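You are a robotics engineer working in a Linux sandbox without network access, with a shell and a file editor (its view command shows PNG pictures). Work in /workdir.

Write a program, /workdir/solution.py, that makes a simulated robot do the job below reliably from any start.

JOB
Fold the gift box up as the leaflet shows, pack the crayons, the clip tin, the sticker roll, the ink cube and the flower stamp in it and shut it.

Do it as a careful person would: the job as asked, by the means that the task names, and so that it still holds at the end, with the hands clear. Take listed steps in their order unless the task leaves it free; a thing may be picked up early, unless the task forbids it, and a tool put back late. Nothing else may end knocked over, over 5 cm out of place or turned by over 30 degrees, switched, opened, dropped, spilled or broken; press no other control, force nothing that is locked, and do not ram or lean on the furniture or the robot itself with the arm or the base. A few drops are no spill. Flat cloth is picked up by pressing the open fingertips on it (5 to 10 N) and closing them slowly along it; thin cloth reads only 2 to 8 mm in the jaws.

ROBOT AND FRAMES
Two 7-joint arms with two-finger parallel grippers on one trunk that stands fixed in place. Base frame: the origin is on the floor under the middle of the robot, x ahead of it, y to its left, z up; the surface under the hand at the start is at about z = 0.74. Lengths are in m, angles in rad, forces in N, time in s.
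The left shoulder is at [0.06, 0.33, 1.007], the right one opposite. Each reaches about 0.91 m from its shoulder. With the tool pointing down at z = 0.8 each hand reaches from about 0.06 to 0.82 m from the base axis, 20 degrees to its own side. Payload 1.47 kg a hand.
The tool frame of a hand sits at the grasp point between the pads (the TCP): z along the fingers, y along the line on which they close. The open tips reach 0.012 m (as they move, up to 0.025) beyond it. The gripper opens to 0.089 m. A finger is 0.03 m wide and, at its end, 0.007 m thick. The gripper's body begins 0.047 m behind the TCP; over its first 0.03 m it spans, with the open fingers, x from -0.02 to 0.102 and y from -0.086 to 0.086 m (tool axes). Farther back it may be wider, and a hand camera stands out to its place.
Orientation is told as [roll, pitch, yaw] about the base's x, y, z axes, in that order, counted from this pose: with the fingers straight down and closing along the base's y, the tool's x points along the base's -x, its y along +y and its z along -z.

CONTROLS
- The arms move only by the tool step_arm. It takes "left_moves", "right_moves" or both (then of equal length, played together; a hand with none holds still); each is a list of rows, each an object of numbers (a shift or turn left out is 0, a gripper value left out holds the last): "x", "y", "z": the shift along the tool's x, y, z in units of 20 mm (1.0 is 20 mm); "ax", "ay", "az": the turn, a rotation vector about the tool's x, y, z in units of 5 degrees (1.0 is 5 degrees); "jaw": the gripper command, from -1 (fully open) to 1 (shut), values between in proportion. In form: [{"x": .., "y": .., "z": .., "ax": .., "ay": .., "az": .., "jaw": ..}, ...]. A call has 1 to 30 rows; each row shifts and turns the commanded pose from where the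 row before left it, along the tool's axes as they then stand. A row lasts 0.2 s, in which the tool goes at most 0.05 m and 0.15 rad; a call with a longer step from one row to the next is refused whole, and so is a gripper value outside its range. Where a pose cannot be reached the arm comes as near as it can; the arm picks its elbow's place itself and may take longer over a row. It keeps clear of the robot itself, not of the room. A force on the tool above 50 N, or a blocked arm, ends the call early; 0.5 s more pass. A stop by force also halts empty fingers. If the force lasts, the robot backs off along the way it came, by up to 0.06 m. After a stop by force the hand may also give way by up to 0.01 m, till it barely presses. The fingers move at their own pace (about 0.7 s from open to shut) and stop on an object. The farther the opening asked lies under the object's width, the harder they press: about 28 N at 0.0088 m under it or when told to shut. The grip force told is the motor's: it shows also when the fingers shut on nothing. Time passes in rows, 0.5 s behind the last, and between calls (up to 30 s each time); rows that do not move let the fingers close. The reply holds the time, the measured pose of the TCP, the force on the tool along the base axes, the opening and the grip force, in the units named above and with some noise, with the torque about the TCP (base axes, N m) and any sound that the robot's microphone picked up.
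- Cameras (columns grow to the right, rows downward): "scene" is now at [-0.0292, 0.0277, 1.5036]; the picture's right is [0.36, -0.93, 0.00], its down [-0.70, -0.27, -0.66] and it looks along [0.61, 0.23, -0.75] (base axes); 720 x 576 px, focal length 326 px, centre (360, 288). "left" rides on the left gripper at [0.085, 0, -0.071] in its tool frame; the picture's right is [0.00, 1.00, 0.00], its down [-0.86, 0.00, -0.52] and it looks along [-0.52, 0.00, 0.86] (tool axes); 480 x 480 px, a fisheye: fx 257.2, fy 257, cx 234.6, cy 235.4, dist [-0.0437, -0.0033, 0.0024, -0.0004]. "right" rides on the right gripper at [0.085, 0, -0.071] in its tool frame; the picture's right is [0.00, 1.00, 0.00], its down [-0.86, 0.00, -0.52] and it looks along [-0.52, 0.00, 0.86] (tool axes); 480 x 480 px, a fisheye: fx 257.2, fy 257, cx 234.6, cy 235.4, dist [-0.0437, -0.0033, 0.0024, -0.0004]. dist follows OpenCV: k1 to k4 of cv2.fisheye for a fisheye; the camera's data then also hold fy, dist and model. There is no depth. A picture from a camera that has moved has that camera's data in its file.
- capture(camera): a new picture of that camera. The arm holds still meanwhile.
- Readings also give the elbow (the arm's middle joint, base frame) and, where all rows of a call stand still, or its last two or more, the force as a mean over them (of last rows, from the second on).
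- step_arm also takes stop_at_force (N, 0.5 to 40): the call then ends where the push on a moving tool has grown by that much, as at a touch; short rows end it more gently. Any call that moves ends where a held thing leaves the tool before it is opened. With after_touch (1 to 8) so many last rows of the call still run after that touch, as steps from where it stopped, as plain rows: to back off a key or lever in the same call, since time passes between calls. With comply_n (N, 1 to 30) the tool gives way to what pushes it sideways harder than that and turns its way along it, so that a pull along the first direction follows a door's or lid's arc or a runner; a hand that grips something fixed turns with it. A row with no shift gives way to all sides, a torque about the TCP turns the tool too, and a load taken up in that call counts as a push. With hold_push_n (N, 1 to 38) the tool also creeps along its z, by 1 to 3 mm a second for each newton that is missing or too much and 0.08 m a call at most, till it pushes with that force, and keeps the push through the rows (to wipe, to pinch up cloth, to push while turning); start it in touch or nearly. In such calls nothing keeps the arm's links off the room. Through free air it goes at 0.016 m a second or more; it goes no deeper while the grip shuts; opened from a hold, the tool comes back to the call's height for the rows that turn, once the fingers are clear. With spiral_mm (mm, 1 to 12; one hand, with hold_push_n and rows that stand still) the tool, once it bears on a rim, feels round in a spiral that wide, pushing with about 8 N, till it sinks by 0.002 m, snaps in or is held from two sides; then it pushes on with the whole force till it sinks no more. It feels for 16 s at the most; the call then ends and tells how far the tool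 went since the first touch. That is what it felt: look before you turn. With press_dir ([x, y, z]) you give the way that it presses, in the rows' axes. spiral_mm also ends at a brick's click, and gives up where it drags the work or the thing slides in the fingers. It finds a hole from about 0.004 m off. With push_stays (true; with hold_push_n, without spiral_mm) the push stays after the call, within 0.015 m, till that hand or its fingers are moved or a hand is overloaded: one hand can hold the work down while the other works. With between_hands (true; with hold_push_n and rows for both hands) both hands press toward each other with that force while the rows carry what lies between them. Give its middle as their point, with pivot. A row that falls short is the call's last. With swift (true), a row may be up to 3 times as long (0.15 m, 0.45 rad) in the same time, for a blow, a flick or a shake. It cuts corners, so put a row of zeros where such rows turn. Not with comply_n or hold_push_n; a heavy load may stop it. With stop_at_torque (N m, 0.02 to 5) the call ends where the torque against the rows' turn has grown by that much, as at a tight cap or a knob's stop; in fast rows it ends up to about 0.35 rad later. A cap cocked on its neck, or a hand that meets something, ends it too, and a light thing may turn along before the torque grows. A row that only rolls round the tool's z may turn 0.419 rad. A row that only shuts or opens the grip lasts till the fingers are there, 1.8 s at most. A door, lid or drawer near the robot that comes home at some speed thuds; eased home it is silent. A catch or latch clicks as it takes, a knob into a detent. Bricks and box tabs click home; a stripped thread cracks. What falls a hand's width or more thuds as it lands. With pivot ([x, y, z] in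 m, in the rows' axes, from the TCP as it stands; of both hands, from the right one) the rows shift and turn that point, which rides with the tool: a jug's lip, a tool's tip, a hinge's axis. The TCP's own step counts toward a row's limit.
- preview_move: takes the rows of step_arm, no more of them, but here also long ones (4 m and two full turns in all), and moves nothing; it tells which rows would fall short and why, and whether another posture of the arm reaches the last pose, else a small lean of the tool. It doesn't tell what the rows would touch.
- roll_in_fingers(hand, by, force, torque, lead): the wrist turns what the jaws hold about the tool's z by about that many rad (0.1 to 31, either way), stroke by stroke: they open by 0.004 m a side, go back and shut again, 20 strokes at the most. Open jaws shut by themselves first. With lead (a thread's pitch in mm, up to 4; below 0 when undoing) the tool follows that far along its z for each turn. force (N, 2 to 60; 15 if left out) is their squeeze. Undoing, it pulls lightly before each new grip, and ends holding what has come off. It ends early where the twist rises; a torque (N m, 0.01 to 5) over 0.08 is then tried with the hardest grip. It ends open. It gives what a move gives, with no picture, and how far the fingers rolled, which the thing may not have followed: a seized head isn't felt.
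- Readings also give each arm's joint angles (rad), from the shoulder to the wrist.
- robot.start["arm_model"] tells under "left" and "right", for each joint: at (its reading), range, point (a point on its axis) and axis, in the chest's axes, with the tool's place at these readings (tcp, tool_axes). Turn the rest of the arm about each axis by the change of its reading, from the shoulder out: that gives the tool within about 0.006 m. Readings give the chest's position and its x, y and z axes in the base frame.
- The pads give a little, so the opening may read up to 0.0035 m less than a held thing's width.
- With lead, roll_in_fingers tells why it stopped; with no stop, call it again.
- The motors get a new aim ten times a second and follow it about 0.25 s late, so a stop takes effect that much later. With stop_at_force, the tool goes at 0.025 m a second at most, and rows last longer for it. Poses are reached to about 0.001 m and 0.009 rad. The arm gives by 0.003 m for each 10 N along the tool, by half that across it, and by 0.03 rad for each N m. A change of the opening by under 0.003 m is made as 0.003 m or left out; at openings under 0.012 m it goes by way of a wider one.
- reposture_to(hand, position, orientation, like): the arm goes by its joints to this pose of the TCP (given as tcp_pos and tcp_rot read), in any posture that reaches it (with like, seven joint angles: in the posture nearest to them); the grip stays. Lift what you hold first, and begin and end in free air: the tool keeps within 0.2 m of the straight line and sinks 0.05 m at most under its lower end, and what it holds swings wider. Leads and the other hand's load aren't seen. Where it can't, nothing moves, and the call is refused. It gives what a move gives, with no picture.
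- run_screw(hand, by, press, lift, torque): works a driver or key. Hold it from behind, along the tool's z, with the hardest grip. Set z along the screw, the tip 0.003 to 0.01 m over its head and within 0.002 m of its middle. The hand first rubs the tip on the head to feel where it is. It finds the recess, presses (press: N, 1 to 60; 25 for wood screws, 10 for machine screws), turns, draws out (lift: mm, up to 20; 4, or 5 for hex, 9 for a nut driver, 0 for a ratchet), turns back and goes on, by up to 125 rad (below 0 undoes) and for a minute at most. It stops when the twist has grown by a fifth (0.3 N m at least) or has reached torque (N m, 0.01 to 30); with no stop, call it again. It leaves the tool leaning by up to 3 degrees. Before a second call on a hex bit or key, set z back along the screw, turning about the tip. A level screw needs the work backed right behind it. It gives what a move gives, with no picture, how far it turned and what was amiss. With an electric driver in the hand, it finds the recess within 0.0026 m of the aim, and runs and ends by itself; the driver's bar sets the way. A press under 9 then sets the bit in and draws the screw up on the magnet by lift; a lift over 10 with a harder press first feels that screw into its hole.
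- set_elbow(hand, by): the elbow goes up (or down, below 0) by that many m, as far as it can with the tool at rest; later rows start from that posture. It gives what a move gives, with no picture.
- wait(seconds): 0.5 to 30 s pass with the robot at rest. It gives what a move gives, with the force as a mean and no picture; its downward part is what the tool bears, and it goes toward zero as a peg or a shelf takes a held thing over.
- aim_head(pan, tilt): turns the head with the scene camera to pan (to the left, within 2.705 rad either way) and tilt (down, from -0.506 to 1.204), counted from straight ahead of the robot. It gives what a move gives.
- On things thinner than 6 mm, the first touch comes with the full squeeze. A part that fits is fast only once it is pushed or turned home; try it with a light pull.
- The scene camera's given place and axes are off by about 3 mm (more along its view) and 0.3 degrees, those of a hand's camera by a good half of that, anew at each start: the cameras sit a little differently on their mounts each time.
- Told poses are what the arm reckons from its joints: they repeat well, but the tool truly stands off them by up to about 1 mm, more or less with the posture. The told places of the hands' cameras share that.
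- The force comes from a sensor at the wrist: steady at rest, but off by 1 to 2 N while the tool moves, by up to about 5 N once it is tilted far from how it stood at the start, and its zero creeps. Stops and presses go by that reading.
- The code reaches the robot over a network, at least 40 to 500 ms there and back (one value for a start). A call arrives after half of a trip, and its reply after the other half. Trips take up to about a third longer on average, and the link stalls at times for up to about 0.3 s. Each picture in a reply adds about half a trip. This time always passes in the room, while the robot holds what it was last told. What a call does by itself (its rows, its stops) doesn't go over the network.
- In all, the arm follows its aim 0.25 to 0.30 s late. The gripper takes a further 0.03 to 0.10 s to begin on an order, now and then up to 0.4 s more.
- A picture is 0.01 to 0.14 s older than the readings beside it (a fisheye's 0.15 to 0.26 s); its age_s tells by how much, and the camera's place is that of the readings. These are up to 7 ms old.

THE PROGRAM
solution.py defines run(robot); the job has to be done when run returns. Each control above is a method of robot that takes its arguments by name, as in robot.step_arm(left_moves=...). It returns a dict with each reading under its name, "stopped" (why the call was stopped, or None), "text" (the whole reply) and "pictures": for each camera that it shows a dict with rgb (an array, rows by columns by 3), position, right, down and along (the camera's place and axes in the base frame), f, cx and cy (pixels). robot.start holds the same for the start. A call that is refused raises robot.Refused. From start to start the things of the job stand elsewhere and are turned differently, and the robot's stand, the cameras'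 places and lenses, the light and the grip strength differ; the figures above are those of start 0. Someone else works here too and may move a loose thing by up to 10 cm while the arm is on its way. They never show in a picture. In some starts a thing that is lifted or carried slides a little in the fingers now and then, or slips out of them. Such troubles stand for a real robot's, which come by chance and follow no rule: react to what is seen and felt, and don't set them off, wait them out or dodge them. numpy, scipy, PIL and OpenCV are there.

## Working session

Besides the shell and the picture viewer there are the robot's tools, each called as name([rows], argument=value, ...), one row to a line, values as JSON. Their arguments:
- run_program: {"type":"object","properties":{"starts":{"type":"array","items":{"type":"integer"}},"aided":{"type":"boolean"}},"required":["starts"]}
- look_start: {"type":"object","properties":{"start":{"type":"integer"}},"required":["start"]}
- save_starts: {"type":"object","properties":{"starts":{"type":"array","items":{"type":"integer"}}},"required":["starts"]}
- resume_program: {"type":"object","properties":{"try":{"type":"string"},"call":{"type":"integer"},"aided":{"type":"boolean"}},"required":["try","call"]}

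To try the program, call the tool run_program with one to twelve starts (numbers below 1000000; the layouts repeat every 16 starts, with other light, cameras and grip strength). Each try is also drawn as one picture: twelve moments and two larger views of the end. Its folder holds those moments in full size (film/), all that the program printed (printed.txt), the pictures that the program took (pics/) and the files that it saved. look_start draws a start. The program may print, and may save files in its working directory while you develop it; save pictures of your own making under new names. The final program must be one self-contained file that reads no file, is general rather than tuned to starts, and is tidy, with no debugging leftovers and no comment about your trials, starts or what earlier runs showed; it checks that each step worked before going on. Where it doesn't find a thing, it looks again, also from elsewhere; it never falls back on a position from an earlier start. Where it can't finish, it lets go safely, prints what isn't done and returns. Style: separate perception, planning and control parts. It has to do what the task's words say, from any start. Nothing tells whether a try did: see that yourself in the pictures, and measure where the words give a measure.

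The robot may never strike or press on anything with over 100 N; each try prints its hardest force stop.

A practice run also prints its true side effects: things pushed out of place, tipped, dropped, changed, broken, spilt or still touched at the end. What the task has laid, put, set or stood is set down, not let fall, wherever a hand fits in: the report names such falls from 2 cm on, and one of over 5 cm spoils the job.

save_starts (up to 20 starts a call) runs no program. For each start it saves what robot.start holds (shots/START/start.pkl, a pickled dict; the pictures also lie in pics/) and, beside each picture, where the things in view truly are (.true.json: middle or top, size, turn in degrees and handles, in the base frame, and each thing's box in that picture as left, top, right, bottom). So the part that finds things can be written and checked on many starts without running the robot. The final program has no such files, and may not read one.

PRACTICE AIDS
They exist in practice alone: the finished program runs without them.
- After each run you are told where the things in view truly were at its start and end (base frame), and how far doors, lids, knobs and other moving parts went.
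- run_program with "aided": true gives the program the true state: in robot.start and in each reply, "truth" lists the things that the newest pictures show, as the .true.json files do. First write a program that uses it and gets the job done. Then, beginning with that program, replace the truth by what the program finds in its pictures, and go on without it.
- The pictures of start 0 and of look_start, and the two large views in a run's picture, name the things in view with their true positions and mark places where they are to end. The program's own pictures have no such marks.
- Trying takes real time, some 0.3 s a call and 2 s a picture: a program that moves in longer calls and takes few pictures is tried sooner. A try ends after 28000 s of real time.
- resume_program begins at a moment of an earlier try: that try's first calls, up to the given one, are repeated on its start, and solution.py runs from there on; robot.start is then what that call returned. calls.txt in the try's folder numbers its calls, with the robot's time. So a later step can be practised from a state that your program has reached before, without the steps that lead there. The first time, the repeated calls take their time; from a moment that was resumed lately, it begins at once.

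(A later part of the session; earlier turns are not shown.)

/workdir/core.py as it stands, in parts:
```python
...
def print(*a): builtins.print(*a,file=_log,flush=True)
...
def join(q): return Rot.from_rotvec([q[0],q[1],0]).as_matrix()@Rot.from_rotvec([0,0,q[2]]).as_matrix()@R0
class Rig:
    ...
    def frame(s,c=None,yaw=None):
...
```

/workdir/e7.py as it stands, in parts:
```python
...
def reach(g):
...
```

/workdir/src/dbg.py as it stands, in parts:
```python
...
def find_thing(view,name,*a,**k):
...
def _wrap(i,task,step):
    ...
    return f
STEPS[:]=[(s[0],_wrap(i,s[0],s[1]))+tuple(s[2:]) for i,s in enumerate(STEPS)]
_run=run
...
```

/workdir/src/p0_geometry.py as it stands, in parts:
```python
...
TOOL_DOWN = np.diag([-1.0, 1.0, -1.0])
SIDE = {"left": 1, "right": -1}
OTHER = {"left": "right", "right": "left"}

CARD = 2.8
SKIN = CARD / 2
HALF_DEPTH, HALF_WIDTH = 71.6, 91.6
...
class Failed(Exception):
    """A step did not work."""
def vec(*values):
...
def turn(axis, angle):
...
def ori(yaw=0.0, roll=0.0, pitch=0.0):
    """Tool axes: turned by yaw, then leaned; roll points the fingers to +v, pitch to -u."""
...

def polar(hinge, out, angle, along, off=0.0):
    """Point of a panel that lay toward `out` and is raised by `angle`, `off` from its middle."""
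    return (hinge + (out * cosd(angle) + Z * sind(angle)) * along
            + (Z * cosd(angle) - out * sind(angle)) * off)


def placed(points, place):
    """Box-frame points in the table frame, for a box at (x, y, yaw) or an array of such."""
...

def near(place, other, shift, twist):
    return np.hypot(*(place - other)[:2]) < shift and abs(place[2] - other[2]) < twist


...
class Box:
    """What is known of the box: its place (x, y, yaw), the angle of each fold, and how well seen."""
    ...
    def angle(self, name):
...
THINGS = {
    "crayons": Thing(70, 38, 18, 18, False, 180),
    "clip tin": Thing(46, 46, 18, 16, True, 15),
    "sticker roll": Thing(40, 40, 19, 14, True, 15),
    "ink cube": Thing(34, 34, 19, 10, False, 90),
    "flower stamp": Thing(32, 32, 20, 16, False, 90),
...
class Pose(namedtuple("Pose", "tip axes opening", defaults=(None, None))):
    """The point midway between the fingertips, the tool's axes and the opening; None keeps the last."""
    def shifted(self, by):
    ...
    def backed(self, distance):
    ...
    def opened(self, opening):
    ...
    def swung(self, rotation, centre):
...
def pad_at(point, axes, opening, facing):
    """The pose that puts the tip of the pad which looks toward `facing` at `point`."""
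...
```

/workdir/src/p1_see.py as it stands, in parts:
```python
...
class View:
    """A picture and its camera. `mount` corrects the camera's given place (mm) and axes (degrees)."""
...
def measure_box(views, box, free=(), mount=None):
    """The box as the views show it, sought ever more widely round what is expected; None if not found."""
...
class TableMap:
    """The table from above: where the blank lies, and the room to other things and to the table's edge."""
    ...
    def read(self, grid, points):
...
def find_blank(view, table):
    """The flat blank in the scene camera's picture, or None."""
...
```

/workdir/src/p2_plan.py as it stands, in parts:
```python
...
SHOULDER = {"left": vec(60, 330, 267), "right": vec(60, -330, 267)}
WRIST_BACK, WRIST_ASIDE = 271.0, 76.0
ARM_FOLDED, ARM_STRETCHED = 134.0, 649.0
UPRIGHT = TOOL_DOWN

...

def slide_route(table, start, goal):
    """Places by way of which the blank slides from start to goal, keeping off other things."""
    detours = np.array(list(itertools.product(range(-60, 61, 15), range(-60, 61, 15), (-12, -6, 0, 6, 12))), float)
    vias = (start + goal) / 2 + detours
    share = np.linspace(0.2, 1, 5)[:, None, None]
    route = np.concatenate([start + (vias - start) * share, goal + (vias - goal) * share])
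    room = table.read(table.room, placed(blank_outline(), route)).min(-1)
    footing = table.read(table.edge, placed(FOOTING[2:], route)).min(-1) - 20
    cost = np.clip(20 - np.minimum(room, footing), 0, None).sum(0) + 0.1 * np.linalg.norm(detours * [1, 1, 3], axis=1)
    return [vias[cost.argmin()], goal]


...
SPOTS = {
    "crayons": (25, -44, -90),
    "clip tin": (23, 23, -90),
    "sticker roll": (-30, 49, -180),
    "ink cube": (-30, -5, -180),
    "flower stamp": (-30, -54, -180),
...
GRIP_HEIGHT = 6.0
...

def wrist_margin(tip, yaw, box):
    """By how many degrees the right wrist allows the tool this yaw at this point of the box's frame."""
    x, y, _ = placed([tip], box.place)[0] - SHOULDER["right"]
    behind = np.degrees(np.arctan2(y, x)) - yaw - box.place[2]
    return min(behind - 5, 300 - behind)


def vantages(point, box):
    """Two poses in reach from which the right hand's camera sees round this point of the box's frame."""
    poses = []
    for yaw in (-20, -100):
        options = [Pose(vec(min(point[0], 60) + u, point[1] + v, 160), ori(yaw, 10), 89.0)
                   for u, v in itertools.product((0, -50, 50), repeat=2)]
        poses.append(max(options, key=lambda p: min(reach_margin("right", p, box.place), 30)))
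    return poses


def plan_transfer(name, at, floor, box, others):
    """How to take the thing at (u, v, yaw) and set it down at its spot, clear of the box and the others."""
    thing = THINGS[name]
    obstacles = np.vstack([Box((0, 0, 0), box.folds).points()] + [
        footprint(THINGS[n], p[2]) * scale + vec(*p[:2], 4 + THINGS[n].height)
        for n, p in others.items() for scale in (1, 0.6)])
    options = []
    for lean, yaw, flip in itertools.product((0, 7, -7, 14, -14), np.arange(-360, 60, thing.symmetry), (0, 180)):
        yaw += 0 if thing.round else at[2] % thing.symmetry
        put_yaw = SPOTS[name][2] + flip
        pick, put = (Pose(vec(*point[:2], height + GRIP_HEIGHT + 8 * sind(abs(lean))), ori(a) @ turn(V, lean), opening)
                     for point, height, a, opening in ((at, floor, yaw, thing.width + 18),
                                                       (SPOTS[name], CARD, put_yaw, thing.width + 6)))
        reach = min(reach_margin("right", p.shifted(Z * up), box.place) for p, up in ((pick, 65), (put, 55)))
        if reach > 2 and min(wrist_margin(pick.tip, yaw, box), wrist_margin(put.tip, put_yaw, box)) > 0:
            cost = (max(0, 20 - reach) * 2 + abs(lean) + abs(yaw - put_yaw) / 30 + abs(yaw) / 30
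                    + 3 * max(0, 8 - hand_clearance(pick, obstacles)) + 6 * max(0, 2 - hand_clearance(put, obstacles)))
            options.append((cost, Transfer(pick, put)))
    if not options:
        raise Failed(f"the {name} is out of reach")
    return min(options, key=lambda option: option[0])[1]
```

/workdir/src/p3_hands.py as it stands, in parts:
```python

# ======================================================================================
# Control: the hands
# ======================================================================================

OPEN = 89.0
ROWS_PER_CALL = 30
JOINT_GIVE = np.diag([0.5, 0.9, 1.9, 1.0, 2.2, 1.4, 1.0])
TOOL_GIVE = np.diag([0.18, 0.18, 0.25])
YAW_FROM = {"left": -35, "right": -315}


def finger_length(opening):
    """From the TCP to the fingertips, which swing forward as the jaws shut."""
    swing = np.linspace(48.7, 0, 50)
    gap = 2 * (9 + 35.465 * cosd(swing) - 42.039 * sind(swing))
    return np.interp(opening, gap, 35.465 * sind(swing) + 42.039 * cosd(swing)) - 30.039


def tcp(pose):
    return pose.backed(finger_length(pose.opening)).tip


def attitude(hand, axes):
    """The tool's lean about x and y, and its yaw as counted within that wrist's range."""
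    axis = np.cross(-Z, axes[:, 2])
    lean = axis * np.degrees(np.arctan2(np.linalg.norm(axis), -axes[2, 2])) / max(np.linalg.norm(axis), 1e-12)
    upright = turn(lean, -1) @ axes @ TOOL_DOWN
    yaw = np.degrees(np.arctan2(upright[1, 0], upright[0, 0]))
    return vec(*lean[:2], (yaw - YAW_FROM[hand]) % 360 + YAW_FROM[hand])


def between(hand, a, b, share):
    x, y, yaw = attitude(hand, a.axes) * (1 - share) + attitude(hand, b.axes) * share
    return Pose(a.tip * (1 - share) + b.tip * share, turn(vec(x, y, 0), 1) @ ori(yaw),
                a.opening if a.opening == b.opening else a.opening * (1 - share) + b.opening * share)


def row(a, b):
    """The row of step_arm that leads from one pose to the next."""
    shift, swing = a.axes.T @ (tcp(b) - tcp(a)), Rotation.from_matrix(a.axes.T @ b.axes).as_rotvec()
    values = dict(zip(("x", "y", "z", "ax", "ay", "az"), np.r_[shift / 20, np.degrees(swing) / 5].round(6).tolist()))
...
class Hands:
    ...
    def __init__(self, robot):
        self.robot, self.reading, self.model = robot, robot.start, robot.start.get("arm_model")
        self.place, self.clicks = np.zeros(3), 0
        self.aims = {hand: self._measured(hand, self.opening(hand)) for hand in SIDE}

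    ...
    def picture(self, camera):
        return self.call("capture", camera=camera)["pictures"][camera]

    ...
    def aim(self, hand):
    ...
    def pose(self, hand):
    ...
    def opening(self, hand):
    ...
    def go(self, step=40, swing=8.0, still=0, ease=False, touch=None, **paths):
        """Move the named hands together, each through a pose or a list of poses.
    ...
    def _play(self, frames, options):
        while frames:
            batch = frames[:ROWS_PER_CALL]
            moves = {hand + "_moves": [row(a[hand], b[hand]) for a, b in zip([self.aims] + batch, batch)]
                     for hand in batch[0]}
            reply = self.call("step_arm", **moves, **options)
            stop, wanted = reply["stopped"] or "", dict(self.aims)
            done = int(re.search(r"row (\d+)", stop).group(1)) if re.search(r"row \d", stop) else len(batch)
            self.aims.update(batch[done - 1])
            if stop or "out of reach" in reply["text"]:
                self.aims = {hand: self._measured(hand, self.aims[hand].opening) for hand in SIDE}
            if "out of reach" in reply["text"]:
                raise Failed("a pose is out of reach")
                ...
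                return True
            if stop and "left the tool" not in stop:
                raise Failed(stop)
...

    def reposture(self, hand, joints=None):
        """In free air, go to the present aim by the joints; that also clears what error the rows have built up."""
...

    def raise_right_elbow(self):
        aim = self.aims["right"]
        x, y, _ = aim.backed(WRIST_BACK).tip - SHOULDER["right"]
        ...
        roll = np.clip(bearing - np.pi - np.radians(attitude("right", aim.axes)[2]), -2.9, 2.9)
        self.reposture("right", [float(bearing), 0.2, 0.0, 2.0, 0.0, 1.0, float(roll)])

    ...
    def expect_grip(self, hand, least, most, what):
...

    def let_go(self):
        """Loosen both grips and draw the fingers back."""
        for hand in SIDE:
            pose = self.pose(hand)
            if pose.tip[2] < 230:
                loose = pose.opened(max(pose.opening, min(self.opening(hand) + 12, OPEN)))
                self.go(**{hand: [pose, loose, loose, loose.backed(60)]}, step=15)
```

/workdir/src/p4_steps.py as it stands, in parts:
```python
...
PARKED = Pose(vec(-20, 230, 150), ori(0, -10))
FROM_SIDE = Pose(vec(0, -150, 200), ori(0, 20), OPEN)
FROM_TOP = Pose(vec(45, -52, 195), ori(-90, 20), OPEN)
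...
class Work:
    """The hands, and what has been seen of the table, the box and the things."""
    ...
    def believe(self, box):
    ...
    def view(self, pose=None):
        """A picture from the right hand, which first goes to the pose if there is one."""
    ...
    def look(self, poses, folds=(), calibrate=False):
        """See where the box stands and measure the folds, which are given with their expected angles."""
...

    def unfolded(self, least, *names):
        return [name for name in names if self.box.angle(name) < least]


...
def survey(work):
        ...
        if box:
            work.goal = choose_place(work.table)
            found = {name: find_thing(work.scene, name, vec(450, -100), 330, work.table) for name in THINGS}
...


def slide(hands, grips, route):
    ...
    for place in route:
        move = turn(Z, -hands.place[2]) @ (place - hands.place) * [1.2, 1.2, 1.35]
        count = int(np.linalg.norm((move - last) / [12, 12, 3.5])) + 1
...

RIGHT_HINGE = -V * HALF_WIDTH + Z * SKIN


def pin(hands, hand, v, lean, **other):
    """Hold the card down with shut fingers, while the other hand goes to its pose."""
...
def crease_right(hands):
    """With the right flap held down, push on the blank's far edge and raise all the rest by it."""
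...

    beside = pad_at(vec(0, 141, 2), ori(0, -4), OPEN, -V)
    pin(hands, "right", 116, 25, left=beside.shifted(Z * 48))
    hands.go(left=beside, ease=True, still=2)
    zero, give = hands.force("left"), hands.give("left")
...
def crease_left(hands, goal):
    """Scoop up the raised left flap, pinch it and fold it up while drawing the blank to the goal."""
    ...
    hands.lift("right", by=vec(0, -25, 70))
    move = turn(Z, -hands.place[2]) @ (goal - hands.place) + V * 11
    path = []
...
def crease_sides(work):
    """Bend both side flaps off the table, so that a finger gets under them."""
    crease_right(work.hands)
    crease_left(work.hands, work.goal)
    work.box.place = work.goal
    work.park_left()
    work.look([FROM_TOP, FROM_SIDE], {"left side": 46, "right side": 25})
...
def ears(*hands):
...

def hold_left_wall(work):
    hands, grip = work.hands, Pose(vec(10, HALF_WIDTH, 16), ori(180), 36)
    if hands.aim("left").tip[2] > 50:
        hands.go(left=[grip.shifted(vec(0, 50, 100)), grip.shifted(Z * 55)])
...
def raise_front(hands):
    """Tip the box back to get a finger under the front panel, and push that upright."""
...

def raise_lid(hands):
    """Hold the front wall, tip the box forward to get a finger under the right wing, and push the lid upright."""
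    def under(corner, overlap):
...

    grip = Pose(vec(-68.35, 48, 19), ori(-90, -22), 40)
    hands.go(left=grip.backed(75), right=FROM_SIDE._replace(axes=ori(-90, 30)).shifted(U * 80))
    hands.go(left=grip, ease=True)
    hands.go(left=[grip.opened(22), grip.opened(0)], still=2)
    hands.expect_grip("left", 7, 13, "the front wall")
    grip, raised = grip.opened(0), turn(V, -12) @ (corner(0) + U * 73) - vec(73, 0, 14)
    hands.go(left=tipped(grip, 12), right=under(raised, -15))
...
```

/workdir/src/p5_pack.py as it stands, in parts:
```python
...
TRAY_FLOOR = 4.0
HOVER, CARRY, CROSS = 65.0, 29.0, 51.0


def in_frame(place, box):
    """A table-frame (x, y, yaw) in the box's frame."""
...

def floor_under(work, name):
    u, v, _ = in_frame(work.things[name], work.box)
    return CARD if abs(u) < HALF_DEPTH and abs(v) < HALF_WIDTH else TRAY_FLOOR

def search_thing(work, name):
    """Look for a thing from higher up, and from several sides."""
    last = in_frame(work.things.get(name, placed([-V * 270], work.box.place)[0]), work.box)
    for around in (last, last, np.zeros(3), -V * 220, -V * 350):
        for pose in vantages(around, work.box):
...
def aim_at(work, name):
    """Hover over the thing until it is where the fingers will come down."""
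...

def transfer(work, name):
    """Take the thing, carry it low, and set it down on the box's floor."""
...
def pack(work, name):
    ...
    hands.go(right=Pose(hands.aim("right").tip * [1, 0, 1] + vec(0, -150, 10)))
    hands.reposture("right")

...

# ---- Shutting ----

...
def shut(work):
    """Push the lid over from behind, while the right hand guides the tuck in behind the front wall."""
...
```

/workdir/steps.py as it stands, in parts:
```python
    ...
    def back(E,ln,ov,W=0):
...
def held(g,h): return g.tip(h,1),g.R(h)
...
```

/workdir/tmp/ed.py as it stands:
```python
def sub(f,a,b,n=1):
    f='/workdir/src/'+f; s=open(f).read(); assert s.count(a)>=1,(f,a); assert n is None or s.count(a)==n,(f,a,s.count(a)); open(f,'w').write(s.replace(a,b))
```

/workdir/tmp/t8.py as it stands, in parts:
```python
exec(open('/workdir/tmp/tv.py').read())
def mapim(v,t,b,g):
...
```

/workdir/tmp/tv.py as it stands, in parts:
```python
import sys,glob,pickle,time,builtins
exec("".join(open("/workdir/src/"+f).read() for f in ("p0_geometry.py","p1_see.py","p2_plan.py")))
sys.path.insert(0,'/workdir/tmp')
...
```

```bash
cd /workdir; cat > /tmp/e.py <<'EOF'
exec(open('/workdir/tmp/ed.py').read())
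s=open('src/p2_plan.py').read()
a=s.index('UPRIGHT = TOOL_DOWN'); b=s.index('def slide_route')
s=s[:a]+'''WRIST_TURN = 356.0


def blank_outline():
    """Points round the flat blank and along its middle."""
    points = Box((0, 0, 0)).points()
    outer = points[(np.abs(points[:, 1]) > 105) | (np.abs(points[:, 0] - 60) > 190)][::4]
    return np.vstack([outer, np.outer(range(-80, 221, 60), U)])


def flat(*points):
    return np.c_[points, np.zeros(len(points))]


# In the box's frame: what must lie on the table, and the room that the left hand takes beside the box.
FOOTING = flat((-75, 92), (-75, -92), (0, 160), (0, -160), (282, 0))
LEFT_ROOM = flat((-110, 320), (-50, 320), (10, 320), (60, 310), (95, 270), (130, 230), (155, 195), (0, 200), (80, 200))
BLANK = blank_outline()
WALLS_AND_LID = np.vstack([BLANK[BLANK[:, 0] > 120], flat(*itertools.product(range(-90, 91, 45), (-115, 0, 115)))])

# For each stage of the job, the room that it takes and the poses that are hardest to reach.
Stage = namedtuple("Stage", "room left right")
SIDES_STAGE = Stage(
    np.vstack([BLANK, LEFT_ROOM, flat(*((u, -160) for u in range(-90, 91, 30)), (-120, -140), (120, -140))]),
    [Pose(vec(-114, 95, 8), ori(0, -10))], [Pose(vec(93, -91, 103), ori())])
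FRONT_STAGE = Stage(
    np.vstack([WALLS_AND_LID, LEFT_ROOM, flat((-166, -90), (-166, 90), (-215, 0))]),
    [Pose(vec(-67, 58, 43), ori(180, -30))], [Pose(vec(-180, 6, 57), ori(90, 24, -28)), Pose(vec(-61, 0, 12), ori(90, 14, 8))])
LID_STAGE = Stage(
    np.vstack([WALLS_AND_LID, LEFT_ROOM, flat((195, -140), (175, 160), (235, 115), (295, 70))]),
    [Pose(vec(-72, 48, 20), ori(-90, -22, -12)), Pose(vec(250, 0, 220), ori(90, -8))],
    [Pose(vec(113, -116, 138), turn(Z, 60) @ ori(90, 20)), Pose(vec(46, -70, 140), turn(Z, -125) @ ori(-90, 20)),
     Pose(vec(-32, 50, 60), ori(-180, 0, -14))])


def wrist_offset(hand, pose, place):
    """From the shoulder to the wrist, and the tool's axis, for a box at `place` (or at each of many)."""
    wrist, ahead = np.moveaxis(placed([pose.backed(WRIST_BACK).tip, pose.backed(WRIST_BACK - 1).tip], place), -2, 0)
    return wrist - SHOULDER[hand], ahead - wrist


def reach_margin(hand, pose, place):
    """By how much the arm's length allows this pose."""
    offset, axis = wrist_offset(hand, pose, place)
    along = (offset * axis).sum(-1)
    distance = np.hypot(np.sqrt((offset ** 2).sum(-1) - along ** 2) - WRIST_ASIDE, along)
    return np.minimum(ARM_STRETCHED - distance, distance - ARM_FOLDED)


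def wrist_turn(pose, place):
    """How far the right arm's last joint is turned from its lower end in this pose."""
    offset, _ = wrist_offset("right", pose, place)
    return np.degrees(np.arctan2(offset[..., 1], offset[..., 0])) - attitude("right", pose.axes)[2] - place[..., 2]


def place_margin(table, stage, places):
    """The least spare room, to other things, the table's edge and the arms' reach, of a box at these places."""
    margins = [table.read(table.room, placed(stage.room, places)).min(-1),
               table.read(table.edge, placed(FOOTING, places)).min(-1) + 5]
    margins += [reach_margin(hand, pose, places) - 5 for hand in SIDE for pose in getattr(stage, hand)]
    margins += [3 * (WRIST_TURN - wrist_turn(pose, places)) for pose in stage.right]
    return np.min(margins, 0)


def choose_place(table, stage, start):
    """The best place for the box in this stage of the job, not needlessly far from `start`."""
    places = np.array(list(itertools.product(range(340, 580, 6), range(-40, 380, 6), range(-15, 16, 3))), float)
    margin = place_margin(table, stage, places)
    way = np.linalg.norm((places - start) * [1, 1, 2], axis=1)
    return places[np.argmax(np.minimum(margin, 30) + 0.1 * margin - 0.25 * np.abs(places[:, 2]) - 0.08 * way)]


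'''+s[b:]
s=s.replace('placed(blank_outline(), route)','placed(BLANK, route)')
a=s.index('def wrist_margin'); b=s.index('def vantages')
s=s[:a]+s[b:]
s=s.replace('''        if reach > 2 and min(wrist_margin(pick.tip, yaw, box), wrist_margin(put.tip, put_yaw, box)) > 0:''','''        if reach > 2 and all(5 < wrist_turn(p, box.place) < 300 for p in (pick, put)):''')
s=s.replace('np.arange(-360, 60, thing.symmetry), (0, 180)):\n        yaw += 0 if thing.round else at[2] % thing.symmetry\n        put_yaw = SPOTS[name][2] + flip','np.arange(0, 360, thing.symmetry), (0, 180)):\n        yaw = (yaw + (0 if thing.round else at[2]) + 315) % 360 - 315\n        put_yaw = SPOTS[name][2] + flip')
open('src/p2_plan.py','w').write(s)
s=open('src/p3_hands.py').read()
a=s.index('def attitude'); b=s.index('def between'); att=s[a:b]; s=s[:a]+s[b:]
s=s.replace('YAW_FROM = {"left": -35, "right": -315}\n','')
s=s.replace('[float(bearing), 0.2, 0.0, 2.0, 0.0, 1.0, float(roll)]','[float(bearing) - 1.3, 0.5, 1.3, 2.1, -0.3, 0.9, float(roll)]').replace('def raise_right_elbow(self):\n','def set_right_elbow(self):\n        """Up and a little outward, where the shoulder\'s joints are far from their ends."""\n')
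open('src/p3_hands.py','w').write(s)
sub('p0_geometry.py','def polar(',att+'def polar(')
sub('p0_geometry.py','OTHER = {"left": "right", "right": "left"}\n','OTHER = {"left": "right", "right": "left"}\nYAW_FROM = {"left": -35, "right": -315}\n')
sub('p0_geometry.py','def near(place','''def relative(place, frame):
    """A table-frame (x, y, yaw) as seen from a box at `frame`."""
    return turn(Z, -frame[2]) @ (place - frame)


def near(place''')
sub('p4_steps.py','raise_right_elbow','set_right_elbow',2)
sub('p4_steps.py','choose_place(work.table)','choose_place(work.table, SIDES_STAGE, box.place)')
sub('p4_steps.py','turn(Z, -hands.place[2]) @ (place - hands.place) *','relative(place, hands.place) *')
sub('p4_steps.py','turn(Z, -hands.place[2]) @ (goal - hands.place) +','relative(goal, hands.place) +')
sub('p4_steps.py','''    def unfolded(self''','''    def move_box(self, stage):
        """By the wall that the left hand holds, draw the box to the best place for this stage."""
        place = choose_place(self.table, stage, self.box.place)
        u, v, yaw = relative(place, self.box.place)
        self.hands.go(left=self.hands.aim("left").swung(turn(Z, yaw), 0).shifted(vec(u, v, 0)), step=12, swing=3)
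        self.believe(Box(place, self.box.folds))

    def unfolded(self''')
sub('p4_steps.py','''    hold_left_wall(work)
    raise_front(hands)''','''    hold_left_wall(work)
    work.move_box(FRONT_STAGE)
    raise_front(hands)''')
sub('p4_steps.py','''def raise_lid(hands):
    """Hold the front wall, tip the box forward to get a finger under the right wing, and push the lid upright."""''','''def hold_front_wall(hands):
    grip = Pose(vec(-68.35, 48, 19), ori(-90, -22), 40)
    hands.go(left=grip.backed(75), right=FROM_SIDE._replace(axes=ori(-90, 30)).shifted(U * 80))
    hands.go(left=grip, ease=True)
    hands.go(left=[grip.opened(22), grip.opened(0)], still=2)
    hands.expect_grip("left", 7, 13, "the front wall")


def raise_lid(hands):
    """Tip the box forward to get a finger under the right wing, and push the lid upright."""''')
sub('p4_steps.py','''    grip = Pose(vec(-68.35, 48, 19), ori(-90, -22), 40)
    hands.go(left=grip.backed(75), right=FROM_SIDE._replace(axes=ori(-90, 30)).shifted(U * 80))
    hands.go(left=grip, ease=True)
    hands.go(left=[grip.opened(22), grip.opened(0)], still=2)
    hands.expect_grip("left", 7, 13, "the front wall")
    grip, raised = grip.opened(0), turn''','''    grip, raised = hands.aim("left"), turn''')
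sub('p4_steps.py','''    raise_lid(hands)
''','''    hold_front_wall(hands)
    work.move_box(LID_STAGE)
    raise_lid(hands)
''')
s=open('src/p5_pack.py').read()
a=s.index('def in_frame'); b=s.index('def floor_under'); s=s[:a]+s[b:]
import re
s=s.replace('in_frame(','relative(').replace(', work.box)\n    return CARD',', work.box.place)\n    return CARD').replace('[0]), work.box)\n','[0]), work.box.place)\n').replace('relative(work.things[name], work.box)','relative(work.things[name], work.box.place)').replace('relative(place, work.box)','relative(place, work.box.place)').replace('relative(found.place, work.box)','relative(found.place, work.box.place)')
s=s.replace('hands.reposture("right")','hands.set_right_elbow()')
open('src/p5_pack.py','w').write(s)
EOF
python3 /tmp/e.py; ./build.sh 0; grep -n "relative(" src/p5_pack.py; cat > tmp/t9.py <<'EOF'
exec(open('/workdir/tmp/tv.py').read())
def rep(n,v):
    t=TableMap(v); b=find_blank(v,t); g=b.place if b else vec(450,200,0); out=[]
    for st in (SIDES_STAGE,FRONT_STAGE,LID_STAGE):
        t0=time.time(); g=choose_place(t,st,g); out+=[g,'%.0f'%place_margin(t,st,g[None])[0]]
    print(n,*out,'%.1fs'%(time.time()-t0))
for n in (32,1,18,3,4,5,6,23,8,25,10,27,12,13,30,31): rep(n,View(pickle.load(open('/workdir/shots/%d/start.pkl'%n,'rb'))['pictures']['scene']))
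for f in sorted(glob.glob('/workdir/runs/053*/shots.pkl')): rep(f[14:26],View(pickle.load(open(f,'rb'))[0]['pic']))
EOF
python3 tmp/t9.py
```

```text
10:    u, v, _ = relative(work.things[name], work.box.place)
16:    last = relative(work.things.get(name, placed([-V * 270], work.box.place)[0]), work.box.place)
31:        at = relative(work.things[name], work.box.place)
32:        others = {n: relative(place, work.box.place) for n, place in work.things.items() if n != name}
39:        u, v, yaw = relative(found.place, work.box.place) - at
85:    if found.score < 0.3 or np.hypot(*(relative(found.place, work.box.place)[:2] - SPOTS[name][:2])) > 14:
32 [424. 260.   0.] 32 [424. 260.   0.] 30 [412. 248.  -3.] 32 0.1s
1 [376. 278.  -3.] 16 [388. 236.   6.] 32 [412. 212.   0.] 12 0.1s
18 [418. 146.   6.] 16 [400. 140.   6.] 33 [418. 104.   9.] 25 0.1s
3 [394. 254.  -6.] 29 [388. 218.   3.] 30 [400. 242.  -6.] 26 0.1s
4 [412. 128.   0.] 30 [412. 128.   0.] 30 [418.  98.   9.] 29 0.1s
5 [382. 194.  -9.] 10 [382. 176.   3.] 29 [424. 158.   3.] 18 0.1s
6 [436. 206.  -3.] 24 [436. 188.   0.] 30 [430. 200.   0.] 24 0.1s
23 [424.  98.   0.] 45 [424.  98.   0.] 42 [424.  98.   0.] 36 0.1s
8 [484. 194.   3.] 29 [484. 176.   0.] 33 [466. 170.   0.] 13 0.1s
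25 [430. 284.  -3.] 18 [430. 278.   0.] 19 [424. 260.   0.] 2 0.1s
10 [436. 200.   3.] 27 [436. 170.   0.] 34 [436. 170.   3.] 29 0.1s
27 [418. 254.  -6.] 14 [484. 224.   3.] 26 [436. 254.  -3.] 10 0.1s
12 [430. 278.  -6.] 30 [430. 278.   0.] 31 [412. 248.  -3.] 32 0.1s
13 [400. 206.   0.] 11 [394. 182.   3.] 32 [418. 164.   0.] 19 0.1s
30 [478. 230.  -6.] 29 [472. 212.  -3.] 38 [442. 206.  -3.] 31 0.1s
31 [442. 248.   0.] 30 [442. 248.   0.] 36 [442. 230.  -6.] 31 0.1s
053_start1/s [376. 284.  -3.] 17 [388. 236.   6.] 29 [412. 212.   0.] 12 0.1s
053_start15/ [442. 248.   0.] 30 [442. 248.   0.] 37 [442. 230.  -6.] 31 0.1s
053_start5/s [382. 194.  -9.] 10 [382. 170.   3.] 28 [412. 158.   0.] 17 0.1s
053_start9/s [424. 284.  -3.] 21 [430. 284.   0.] 31 [424. 272.  -3.] 8 0.1s
```

```bash
cd /workdir; cat > /tmp/e.py <<'EOF'
exec(open('/workdir/tmp/ed.py').read())
sub('p3_hands.py','''    def let_go(self):
        """Loosen both grips and draw the fingers back."""
        for hand in SIDE:
            pose = self.pose(hand)
            if pose.tip[2] < 230:
                loose = pose.opened(max(pose.opening, min(self.opening(hand) + 12, OPEN)))
                self.go(**{hand: [pose, loose, loose, loose.backed(60)]}, step=15)
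''','''    def let_go(self, hand):
        """Loosen the grip and draw the fingers back."""
        pose = self.pose(hand)
        loose = pose.opened(max(pose.opening, min(self.opening(hand) + 12, OPEN)))
        self.go(**{hand: [pose, loose, loose, loose.backed(np.clip(230 - pose.tip[2], 0, 60))]}, step=15)
''')
sub('p3_hands.py','self.place, self.clicks = np.zeros(3), 0','self.place, self.clicks, self.carrying = np.zeros(3), 0, False')
sub('p3_hands.py','if stop and "left the tool" not in stop:','if stop and (self.carrying or "left the tool" not in stop):')
sub('p4_steps.py','''    def unfolded(self''','''    def withdraw(self):
        """Let go, and take the hands up and to their own sides, as far as that can be done."""
        hands = self.hands
        for hand in SIDE:
            with contextlib.suppress(Failed):
                hands.let_go(hand)
        for hand, rest in (("right", FROM_SIDE), ("left", PARKED)) if self.box else ():
            u, v, z = hands.pose(hand).tip
            with contextlib.suppress(Failed):
                hands.go(**{hand: [Pose(vec(u, v, max(z, 90))), Pose(rest.tip), rest]})
            hands.reposture(hand)

    def unfolded(self''')
s=open('src/p5_pack.py').read()
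a=s.index('def transfer'); b=s.index('# ---- Shutting')
s=s[:a]+'''def carry(work, name, pick, put):
    """Take the thing, carry it low, and bring it down on the box's floor."""
    def check_grip():
        hands.expect_grip("right", width - 7, width + 4, "the " + name)

    hands, width = work.hands, THINGS[name].width
    hands.go(right=[pick.shifted(Z * HOVER), pick.shifted(Z * 28)], still=1)
    if hands.go(right=pick, touch=8, still=1):
        raise Failed(f"the fingers come down on something beside the {name}")
    hands.go(right=[pick.opened(width + 2), pick.opened(width - 9)], still=2)
    check_grip()
    hands.carrying, held = True, put.opened(width - 9)
    gate = held.shifted(V * (-HALF_WIDTH - 55 - put.tip[1]))
    route = [gate.shifted(Z * CARRY), gate.shifted(Z * CROSS)] if floor_under(work, name) == TRAY_FLOOR else []
    hands.go(right=[Pose(pick.tip + Z * CARRY)] + route + [held.shifted(Z * CROSS)], step=25, still=1)
    check_grip()
    work.believe(measure_box([work.view()], work.box) or work.box)
    hands.go(right=[held.shifted(Z * CROSS), held.shifted(Z * 26)], still=1)
    hands.go(right=held.shifted(-Z * 3), touch=4, still=1)


def set_down(work, name, opening):
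    """Lower what the right hand still holds till it stands, open the fingers and rise."""
    hands, pose = work.hands, work.hands.pose("right")
    if hands.carrying:
        hands.carrying, work.things[name] = False, placed([pose.tip], work.box.place)[0] * [1, 1, 0]
        if pose.tip[2] > CARD + GRIP_HEIGHT + 7 and hands.opening("right") > pose.opening + 2:
            hands.go(right=Pose(pose.tip * [1, 1, 0] + Z * GRIP_HEIGHT), touch=3, still=1)
    down = hands.pose("right").opened(max(opening, hands.opening("right")))
    hands.go(right=[down] * 3 + [down.shifted(Z * 15), Pose(down.tip * [1, 1, 0] + Z * (HOVER + 10))], still=1)


def pack(work, name):
    hands = work.hands
    pick, put = aim_at(work, name)
    try:
        carry(work, name, pick, put)
    finally:
        set_down(work, name, put.opening)
    found = find_thing(work.view(), name, work.things[name], 110, work.table)
    if found.score > 0.3:
        work.things[name] = found.place
    hands.go(right=Pose(hands.aim("right").tip * [1, 0, 1] + vec(0, -150, 10)))
    hands.set_right_elbow()
    if found.score <= 0.3 or np.hypot(*(relative(found.place, work.box.place)[:2] - SPOTS[name][:2])) > 14:
        raise Failed(f"the {name} is not at its place in the box")


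'''+s[b:]
s=s.replace('65.0, 29.0, 51.0','65.0, 29.0, 49.0')
open('src/p5_pack.py','w').write(s)
open('src/p6_run.py','w').write('''

# ======================================================================================
# Run
# ======================================================================================

# Each step with the folds to measure anew before it is tried again, and the number of tries.
Step = namedtuple("Step", "task action folds tries")
STEPS = [
    Step("lay the box out", lay_out, None, 2),
    Step("crease the side flaps", crease_sides, ["left side", "right side"], 3),
    Step("fold the side walls up", fold_sides, ["left side", "right side"], 3),
    Step("fold the left ears in", fold_left_ears, ["left side", *ears("left")], 3),
    Step("fold the right ears in", fold_right_ears, ["right side", *ears("right")], 3),
    Step("fold and latch the front wall", fold_front, ["front"], 1),
    Step("fold back wall, wings and tuck", fold_lid, ["back"], 1),
    *(Step(f"pack the {name}", functools.partial(pack, name=name), [], 5) for name in THINGS),
    Step("shut the lid", shut, ["back", "lid"], 1),
]


def attempt(work, step):
    """Do the step; after a mishap let go, look at the box and try again. Tells whether it worked."""
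    for count in range(step.tries):
        try:
            if count and step.folds is not None:
                work.look([FROM_TOP, FROM_SIDE], {name: work.box.angle(name) for name in step.folds})
            step.action(work)
            return True
        except (Failed, work.hands.robot.Refused) as trouble:
            print(f"Trouble while trying to {step.task}: {trouble}.")
            work.withdraw()
    return False


def run(robot):
    work = Work(robot)
    for index, step in enumerate(STEPS):
        if not attempt(work, step):
            print("Not done:", "; ".join(step.task for step in STEPS[index:]) + ".")
            return
    print("The box is folded, packed and shut.")
''')
sub('dbg.py',"STEPS[:]=[(s[0],_wrap(i,s[0],s[1]))+tuple(s[2:]) for i,s in enumerate(STEPS)]","STEPS[:]=[s._replace(action=_wrap(i,s[0],s[1])) for i,s in enumerate(STEPS)]")
sub('p4_steps.py','''    beside = pad_at(vec(0, 141, 2), ori(0, -4), OPEN, -V)
    pin(hands, "right", 116, 25, left=beside.shifted(Z * 48))
    hands.go(left=beside, ease=True, still=2)''','''    hands.go(left=BESIDE_BLANK, ease=True, still=2)''')
sub('p4_steps.py','''RIGHT_HINGE = -V * HALF_WIDTH + Z * SKIN
''','''RIGHT_HINGE = -V * HALF_WIDTH + Z * SKIN
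BESIDE_BLANK = pad_at(vec(0, 141, 2), ori(0, -4), OPEN, -V)
''')
sub('p4_steps.py','''    crease_right(work.hands)
    crease_left(work.hands, work.goal)
    work.box.place = work.goal
''','''    if work.unfolded(14, "right side"):
        pin(work.hands, "right", 116, 25, left=BESIDE_BLANK.shifted(Z * 48))
        crease_right(work.hands)
    else:
        pin(work.hands, "right", 116, 25, left=BESIDE_BLANK.shifted(vec(0, 15, 70)))
    crease_left(work.hands, work.goal)
    work.box.place = work.goal
''')
EOF
python3 /tmp/e.py; ./build.sh 0; python3 tmp/mock.py | head -3
```

```text
Traceback (most recent call last):
  File "/workdir/tmp/mock.py", line 36, in <module>
    R=record(); print(len(R))
  File "/workdir/tmp/mock.py", line 33, in record
    CUR[0]=i; s[1](w)
              ~~~~^^^
  File "<string>", line 1250, in fold_front
  File "<string>", line 928, in move_box
  File "<string>", line 601, in choose_place
  File "<string>", line 591, in place_margin
AttributeError: 'NoneType' object has no attribute 'read'
```

run_program(starts=[5,9,1,4], aided=true)

```text
start 5: the program ran to its end; ended at 554 s after 254 calls; force stops 0; side effects: none; picture: runs/055_start5/film.png
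truly, at the start (base frame, m): gift box middle [0.398, 0.176, 0.741], turned -95.0 degrees; crayons middle [0.459, -0.086, 0.753], turned -97.0 degrees; gift box inside top [0.399, 0.175, 0.743], turned -95.0 degrees; clip tin middle [0.312, -0.033, 0.753], turned -83.0 degrees; sticker roll middle [0.382, -0.127, 0.753], turned -93.0 degrees; ink cube middle [0.307, -0.122, 0.753], turned -99.0 degrees; flower stamp middle [0.387, -0.037, 0.754], turned -85.0 degrees; rag middle [0.427, -0.367, 0.75], its own corners [[0.286, -0.267, 0.741], [0.288, -0.44, 0.744], [0.573, -0.489, 0.741], [0.562, -0.275, 0.741]], 58% lying open; cream goods tray middle [0.385, -0.082, 0.745], turned -93.0 degrees; gift box back wall middle [0.491, 0.168, 0.741], turned to -0.0 degrees (shut 90.0, open 0.0); gift box right side middle [0.388, 0.063, 0.741], turned to 0.0 degrees (shut 90.0, open 0.0); gift box right back ear middle [0.481, 0.055, 0.741], turned to 0.0 degrees (shut 90.0, open 0.0); gift box left side middle [0.407, 0.288, 0.741], turned to 0.0 degrees (shut 90.0, open 0.0); gift box front wall middle [0.305, 0.183, 0.741], turned to -0.0 degrees (shut 90.0, open 0.0); gift box left back ear middle [0.499, 0.28, 0.741], turned to 0.0 degrees (shut 90.0, open 0.0); gift box lid middle [0.578, 0.161, 0.741], turned to 0.0 degrees (shut 90.0, open 0.0)
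truly, at the end (base frame, m): gift box middle [0.408, 0.157, 0.741], turned -89.0 degrees; crayons middle [0.435, 0.112, 0.752], turned -89.0 degrees; gift box inside top [0.409, 0.157, 0.743], turned -89.0 degrees; clip tin middle [0.432, 0.183, 0.752], turned -171.0 degrees; sticker roll middle [0.376, 0.205, 0.752], turned -92.0 degrees; ink cube middle [0.378, 0.153, 0.752], turned -89.0 degrees; flower stamp middle [0.377, 0.101, 0.753], turned -88.0 degrees; gift box right lid wing middle [0.414, 0.071, 0.766], turned to 91.5 degrees (shut 90.0, open 0.0); gift box right side middle [0.41, 0.066, 0.763], turned to 89.4 degrees (shut 90.0, open 0.0); gift box right front ear middle [0.341, 0.091, 0.763], turned to 89.5 degrees (shut 90.0, open 0.0); gift box wall top middle [0.339, 0.156, 0.785], turned to 82.5 degrees (shut 90.0, open 0.0); gift box lid middle [0.414, 0.157, 0.782], turned to 94.2 degrees (shut 90.0, open 0.0); gift box inner wall middle [0.343, 0.156, 0.764], turned to 96.4 degrees (shut 90.0, open 0.0); gift box lid flap middle [0.347, 0.156, 0.762], turned to 85.5 degrees (shut 90.0, open 0.0); gift box front wall middle [0.336, 0.156, 0.763], turned to 89.4 degrees (shut 90.0, open 0.0); gift box right back ear middle [0.478, 0.092, 0.763], turned to 89.4 degrees (shut 90.0, open 0.0)
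truly, parts that move: gift box back wall turns from 90 (shut) to 0 (open) degrees: -0 at the start, -0.1 to 90.6 on the way, 87.9 at the end; gift box right side turns from 90 (shut) to 0 (open) degrees: 0 at the start, -0.1 to 153.1 on the way, 89.4 at the end; gift box right back ear turns from 90 (shut) to 0 (open) degrees: 0 at the start, -52 to 166.9 on the way, 89.4 at the end; gift box left side turns from 90 (shut) to 0 (open) degrees: 0 at the start, -0.1 to 159.1 on the way, 89.4 at the end; gift box front wall turns from 90 (shut) to 0 (open) degrees: -0 at the start, -0 to 91 on the way, 89.4 at the end; gift box left back ear turns from 90 (shut) to 0 (open) degrees: 0 at the start, -72.8 to 168 on the way, 89.4 at the end; gift box lid turns from 90 (shut) to 0 (open) degrees: 0 at the start, -0.2 to 94.2 on the way, 94.2 at the end; gift box left front ear turns from 90 (shut) to 0 (open) degrees: -0 at the start, -72.8 to 159.6 on the way, 89.5 at the end
The box is folded, packed and shut.

start 9: the program ran to its end; ended at 297 s after 128 calls; force stops 0; side effects: none; picture: runs/055_start9/film.png
truly, at the start (base frame, m): gift box middle [0.616, 0.32, 0.741], turned -86.0 degrees; crayons middle [0.454, -0.032, 0.753], turned 110.0 degrees; gift box inside top [0.617, 0.32, 0.743], turned -86.0 degrees; clip tin middle [0.609, -0.011, 0.753], turned 124.0 degrees; sticker roll middle [0.503, 0.04, 0.753], turned 114.0 degrees; ink cube middle [0.572, 0.071, 0.753], turned 108.0 degrees; flower stamp middle [0.54, -0.042, 0.754], turned 122.0 degrees; gift box left front ear middle [0.512, 0.426, 0.741], turned to -0.0 degrees (shut 90.0, open 0.0); gift box front wall middle [0.523, 0.314, 0.741], turned to -0.0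 degrees (shut 90.0, open 0.0); gift box wall top middle [0.498, 0.312, 0.741], turned to -0.0 degrees (shut 90.0, open 0.0); gift box inner wall middle [0.473, 0.31, 0.741], turned to 0.0 degrees (shut 90.0, open 0.0); cream goods tray middle [0.522, -0.001, 0.745], turned 114.0 degrees; gift box left side middle [0.607, 0.433, 0.741], turned to 0.0 degrees (shut 90.0, open 0.0); gift box right front ear middle [0.529, 0.201, 0.741], turned to -0.0 degrees (shut 90.0, open 0.0); gift box left back ear middle [0.7, 0.44, 0.741], turned to 0.0 degrees (shut 90.0, open 0.0); gift box back wall middle [0.709, 0.327, 0.741], turned to -0.0 degrees (shut 90.0, open 0.0)
truly, at the end (base frame, m): gift box middle [0.43, 0.281, 0.742], turned -91.0 degrees; crayons middle [0.454, -0.032, 0.753], turned 110.0 degrees; gift box inside top [0.432, 0.281, 0.743], turned -91.0 degrees; clip tin middle [0.609, -0.011, 0.753], turned 124.0 degrees; sticker roll middle [0.503, 0.04, 0.753], turned 114.0 degrees; ink cube middle [0.572, 0.071, 0.753], turned 108.0 degrees; flower stamp middle [0.54, -0.042, 0.754], turned 122.0 degrees; gift box right side middle [0.428, 0.189, 0.763], turned to 88.1 degrees (shut 90.0, open 0.0); gift box left side middle [0.432, 0.373, 0.763], turned to 88.1 degrees (shut 90.0, open 0.0); gift box right back ear middle [0.499, 0.211, 0.764], turned to 84.2 degrees (shut 90.0, open 0.0); gift box right front ear middle [0.36, 0.218, 0.764], turned to 89.7 degrees (shut 90.0, open 0.0); gift box left front ear middle [0.363, 0.348, 0.764], turned to 89.6 degrees (shut 90.0, open 0.0); gift box wall top middle [0.361, 0.283, 0.786], turned to 70.0 degrees (shut 90.0, open 0.0); gift box left back ear middle [0.5, 0.347, 0.764], turned to 88.6 degrees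 (shut 90.0, open 0.0); gift box inner wall middle [0.365, 0.283, 0.766], turned to 107.8 degrees (shut 90.0, open 0.0); gift box front wall middle [0.358, 0.283, 0.763], turned to 89.7 degrees (shut 90.0, open 0.0)
truly, parts that move: gift box left front ear turns from 90 (shut) to 0 (open) degrees: -0 at the start, -71.6 to 159.2 on the way, 89.6 at the end; gift box front wall turns from 90 (shut) to 0 (open) degrees: -0 at the start, -0 to 90.8 on the way, 89.7 at the end; gift box wall top turns from 90 (shut) to 0 (open) degrees: -0 at the start, -0 to 98 on the way, 70 at the end; gift box inner wall turns from 90 (shut) to 0 (open) degrees: 0 at the start, 0 to 108.2 on the way, 107.8 at the end; gift box left side turns from 90 (shut) to 0 (open) degrees: 0 at the start, -0.1 to 158.8 on the way, 88.1 at the end; gift box right front ear turns from 90 (shut) to 0 (open) degrees: -0 at the start, -59.9 to 157.2 on the way, 89.7 at the end; gift box left back ear turns from 90 (shut) to 0 (open) degrees: 0 at the start, -71.5 to 171.1 on the way, 88.6 at the end; gift box back wall turns from 90 (shut) to 0 (open) degrees: -0 at the start, -0.3 to 12.1 on the way, 0 at the end
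Trouble while trying to fold and latch the front wall: the tabs do not click into their slots.
Not done: fold and latch the front wall; fold back wall, wings and tuck; pack the crayons; pack the clip tin; pack the sticker roll; pack the ink cube; pack the flower stamp; shut the lid.

start 1: the program ran to its end; ended at 261 s after 114 calls; force stops 1, the hardest at 50 N; side effects: none; picture: runs/055_start1/film.png
truly, at the start (base frame, m): gift box middle [0.454, 0.232, 0.741], turned -113.0 degrees; crayons middle [0.572, -0.065, 0.753], turned -112.0 degrees; gift box inside top [0.455, 0.231, 0.743], turned -113.0 degrees; clip tin middle [0.443, 0.023, 0.753], turned -98.0 degrees; sticker roll middle [0.487, -0.085, 0.753], turned -108.0 degrees; ink cube middle [0.416, -0.062, 0.753], turned -114.0 degrees; flower stamp middle [0.514, 0.001, 0.754], turned -100.0 degrees; cream goods tray middle [0.501, -0.042, 0.745], turned -108.0 degrees; rag middle [0.527, -0.317, 0.75], its own corners [[0.386, -0.217, 0.741], [0.388, -0.391, 0.744], [0.672, -0.44, 0.741], [0.662, -0.225, 0.741]], 58% lying open; gift box right back ear middle [0.494, 0.092, 0.741], turned to 0.0 degrees (shut 90.0, open 0.0); gift box right lid wing middle [0.582, 0.064, 0.741], turned to 0.0 degrees (shut 90.0, open 0.0); gift box right side middle [0.409, 0.128, 0.741], turned to 0.0 degrees (shut 90.0, open 0.0); gift box front wall middle [0.368, 0.269, 0.741], turned to -0.0 degrees (shut 90.0, open 0.0); gift box right front ear middle [0.321, 0.166, 0.741], turned to -0.0 degrees (shut 90.0, open 0.0); gift box wall top middle [0.345, 0.279, 0.741], turned to -0.0 degrees (shut 90.0, open 0.0); gift box back wall middle [0.539, 0.195, 0.741], turned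 to -0.0 degrees (shut 90.0, open 0.0)
truly, at the end (base frame, m): gift box middle [0.425, 0.229, 0.742], turned -81.0 degrees; crayons middle [0.572, -0.065, 0.753], turned -112.0 degrees; gift box inside top [0.426, 0.229, 0.743], turned -81.0 degrees; clip tin middle [0.443, 0.023, 0.753], turned -98.0 degrees; sticker roll middle [0.487, -0.085, 0.753], turned -108.0 degrees; ink cube middle [0.416, -0.062, 0.753], turned -114.0 degrees; flower stamp middle [0.514, 0.001, 0.754], turned -100.0 degrees; gift box right side middle [0.439, 0.136, 0.763], turned to 81.9 degrees (shut 90.0, open 0.0); gift box right front ear middle [0.365, 0.152, 0.767], turned to 84.8 degrees (shut 90.0, open 0.0); gift box inner wall middle [0.337, 0.216, 0.801], turned to 13.6 degrees (shut 90.0, open 0.0); gift box left side middle [0.411, 0.322, 0.763], turned to 83.6 degrees (shut 90.0, open 0.0); gift box left front ear middle [0.345, 0.285, 0.766], turned to 86.3 degrees (shut 90.0, open 0.0); gift box right back ear middle [0.504, 0.17, 0.766], turned to 85.4 degrees (shut 90.0, open 0.0); gift box wall top middle [0.328, 0.215, 0.778], turned to 50.7 degrees (shut 90.0, open 0.0); gift box front wall middle [0.34, 0.216, 0.758], turned to 51.0 degrees (shut 90.0, open 0.0); gift box left back ear middle [0.482, 0.308, 0.765], turned to 88.0 degrees (shut 90.0, open 0.0)
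truly, parts that move: gift box right back ear turns from 90 (shut) to 0 (open) degrees: 0 at the start, -56.5 to 165.2 on the way, 85.4 at the end; gift box right lid wing turns from 90 (shut) to 0 (open) degrees: 0 at the start, 0 to 1.5 on the way, 1.4 at the end; gift box right side turns from 90 (shut) to 0 (open) degrees: 0 at the start, -0.1 to 154.4 on the way, 81.9 at the end; gift box front wall turns from 90 (shut) to 0 (open) degrees: -0 at the start, -0 to 90.8 on the way, 51 at the end; gift box right front ear turns from 90 (shut) to 0 (open) degrees: -0 at the start, -56.5 to 162.6 on the way, 84.8 at the end; gift box wall top turns from 90 (shut) to 0 (open) degrees: -0 at the start, -0 to 92.7 on the way, 50.7 at the end; gift box back wall turns from 90 (shut) to 0 (open) degrees: -0 at the start, -0.1 to 11.1 on the way, -0 at the end; gift box left front ear turns from 90 (shut) to 0 (open) degrees: -0 at the start, -72.8 to 158.4 on the way, 86.3 at the end
Trouble while trying to fold and latch the front wall: stopped in row 7 (right hand): the force on the tool passed its limit at 50 N (the readings are from after the stop); the commanded pose is now the measured one.
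Not done: fold and latch the front wall; fold back wall, wings and tuck; pack the crayons; pack the clip tin; pack the sticker roll; pack the ink cube; pack the flower stamp; shut the lid.

start 4: the program ran to its end; ended at 547 s after 256 calls; force stops 0; side effects: none; picture: runs/055_start4/film.png
truly, at the start (base frame, m): gift box middle [0.542, 0.17, 0.741], turned -86.0 degrees; crayons middle [0.652, -0.142, 0.753], turned -73.0 degrees; gift box inside top [0.543, 0.17, 0.743], turned -86.0 degrees; clip tin middle [0.496, -0.152, 0.753], turned -59.0 degrees; sticker roll middle [0.598, -0.21, 0.753], turned -69.0 degrees; ink cube middle [0.527, -0.236, 0.753], turned -75.0 degrees; flower stamp middle [0.566, -0.126, 0.754], turned -61.0 degrees; gift box right front ear middle [0.455, 0.051, 0.741], turned to -0.0 degrees (shut 90.0, open 0.0); gift box front wall middle [0.449, 0.163, 0.741], turned to -0.0 degrees (shut 90.0, open 0.0); gift box wall top middle [0.424, 0.162, 0.741], turned to -0.0 degrees (shut 90.0, open 0.0); gift box inner wall middle [0.399, 0.16, 0.741], turned to 0.0 degrees (shut 90.0, open 0.0); gift box right side middle [0.55, 0.057, 0.741], turned to 0.0 degrees (shut 90.0, open 0.0); cream goods tray middle [0.582, -0.168, 0.745], turned -69.0 degrees; rag middle [0.527, -0.417, 0.75], its own corners [[0.386, -0.317, 0.741], [0.388, -0.49, 0.744], [0.673, -0.539, 0.741], [0.662, -0.325, 0.741]], 58% lying open; gift box left front ear middle [0.438, 0.276, 0.741], turned to -0.0 degrees (shut 90.0, open 0.0); gift box right back ear middle [0.642, 0.064, 0.741], turned to 0.0 degrees (shut 90.0, open 0.0)
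truly, at the end (base frame, m): gift box middle [0.432, 0.128, 0.741], turned -89.0 degrees; crayons middle [0.458, 0.085, 0.752], turned -90.0 degrees; gift box inside top [0.433, 0.128, 0.743], turned -89.0 degrees; clip tin middle [0.456, 0.153, 0.752], turned -149.0 degrees; sticker roll middle [0.4, 0.176, 0.752], turned -70.0 degrees; ink cube middle [0.401, 0.124, 0.752], turned 0.0 degrees; flower stamp middle [0.4, 0.072, 0.753], turned 0.0 degrees; gift box right lid wing middle [0.437, 0.041, 0.766], turned to 90.5 degrees (shut 90.0, open 0.0); gift box right side middle [0.432, 0.036, 0.763], turned to 89.4 degrees (shut 90.0, open 0.0); gift box right back ear middle [0.5, 0.061, 0.763], turned to 89.9 degrees (shut 90.0, open 0.0); gift box right front ear middle [0.364, 0.062, 0.763], turned to 89.5 degrees (shut 90.0, open 0.0); gift box lid middle [0.438, 0.128, 0.782], turned to 94.4 degrees (shut 90.0, open 0.0); gift box wall top middle [0.363, 0.127, 0.785], turned to 81.8 degrees (shut 90.0, open 0.0); gift box lid flap middle [0.371, 0.127, 0.763], turned to 85.2 degrees (shut 90.0, open 0.0); gift box inner wall middle [0.367, 0.127, 0.764], turned to 97.2 degrees (shut 90.0, open 0.0); gift box front wall middle [0.36, 0.127, 0.763], turned to 89.4 degrees (shut 90.0, open 0.0)
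truly, parts that move: gift box right front ear turns from 90 (shut) to 0 (open) degrees: -0 at the start, -48.4 to 159.7 on the way, 89.5 at the end; gift box front wall turns from 90 (shut) to 0 (open) degrees: -0 at the start, -0 to 90.8 on the way, 89.4 at the end; gift box wall top turns from 90 (shut) to 0 (open) degrees: -0 at the start, -0 to 98.1 on the way, 81.8 at the end; gift box inner wall turns from 90 (shut) to 0 (open) degrees: 0 at the start, 0 to 109 on the way, 97.2 at the end; gift box right side turns from 90 (shut) to 0 (open) degrees: 0 at the start, -0.1 to 152.1 on the way, 89.4 at the end; gift box left front ear turns from 90 (shut) to 0 (open) degrees: -0 at the start, -70.9 to 160 on the way, 89.5 at the end; gift box right back ear turns from 90 (shut) to 0 (open) degrees: 0 at the start, -48.4 to 164.5 on the way, 89.9 at the end; gift box left side turns from 90 (shut) to 0 (open) degrees: 0 at the start, -0.1 to 158.5 on the way, 89.3 at the end
The box is folded, packed and shut.
```

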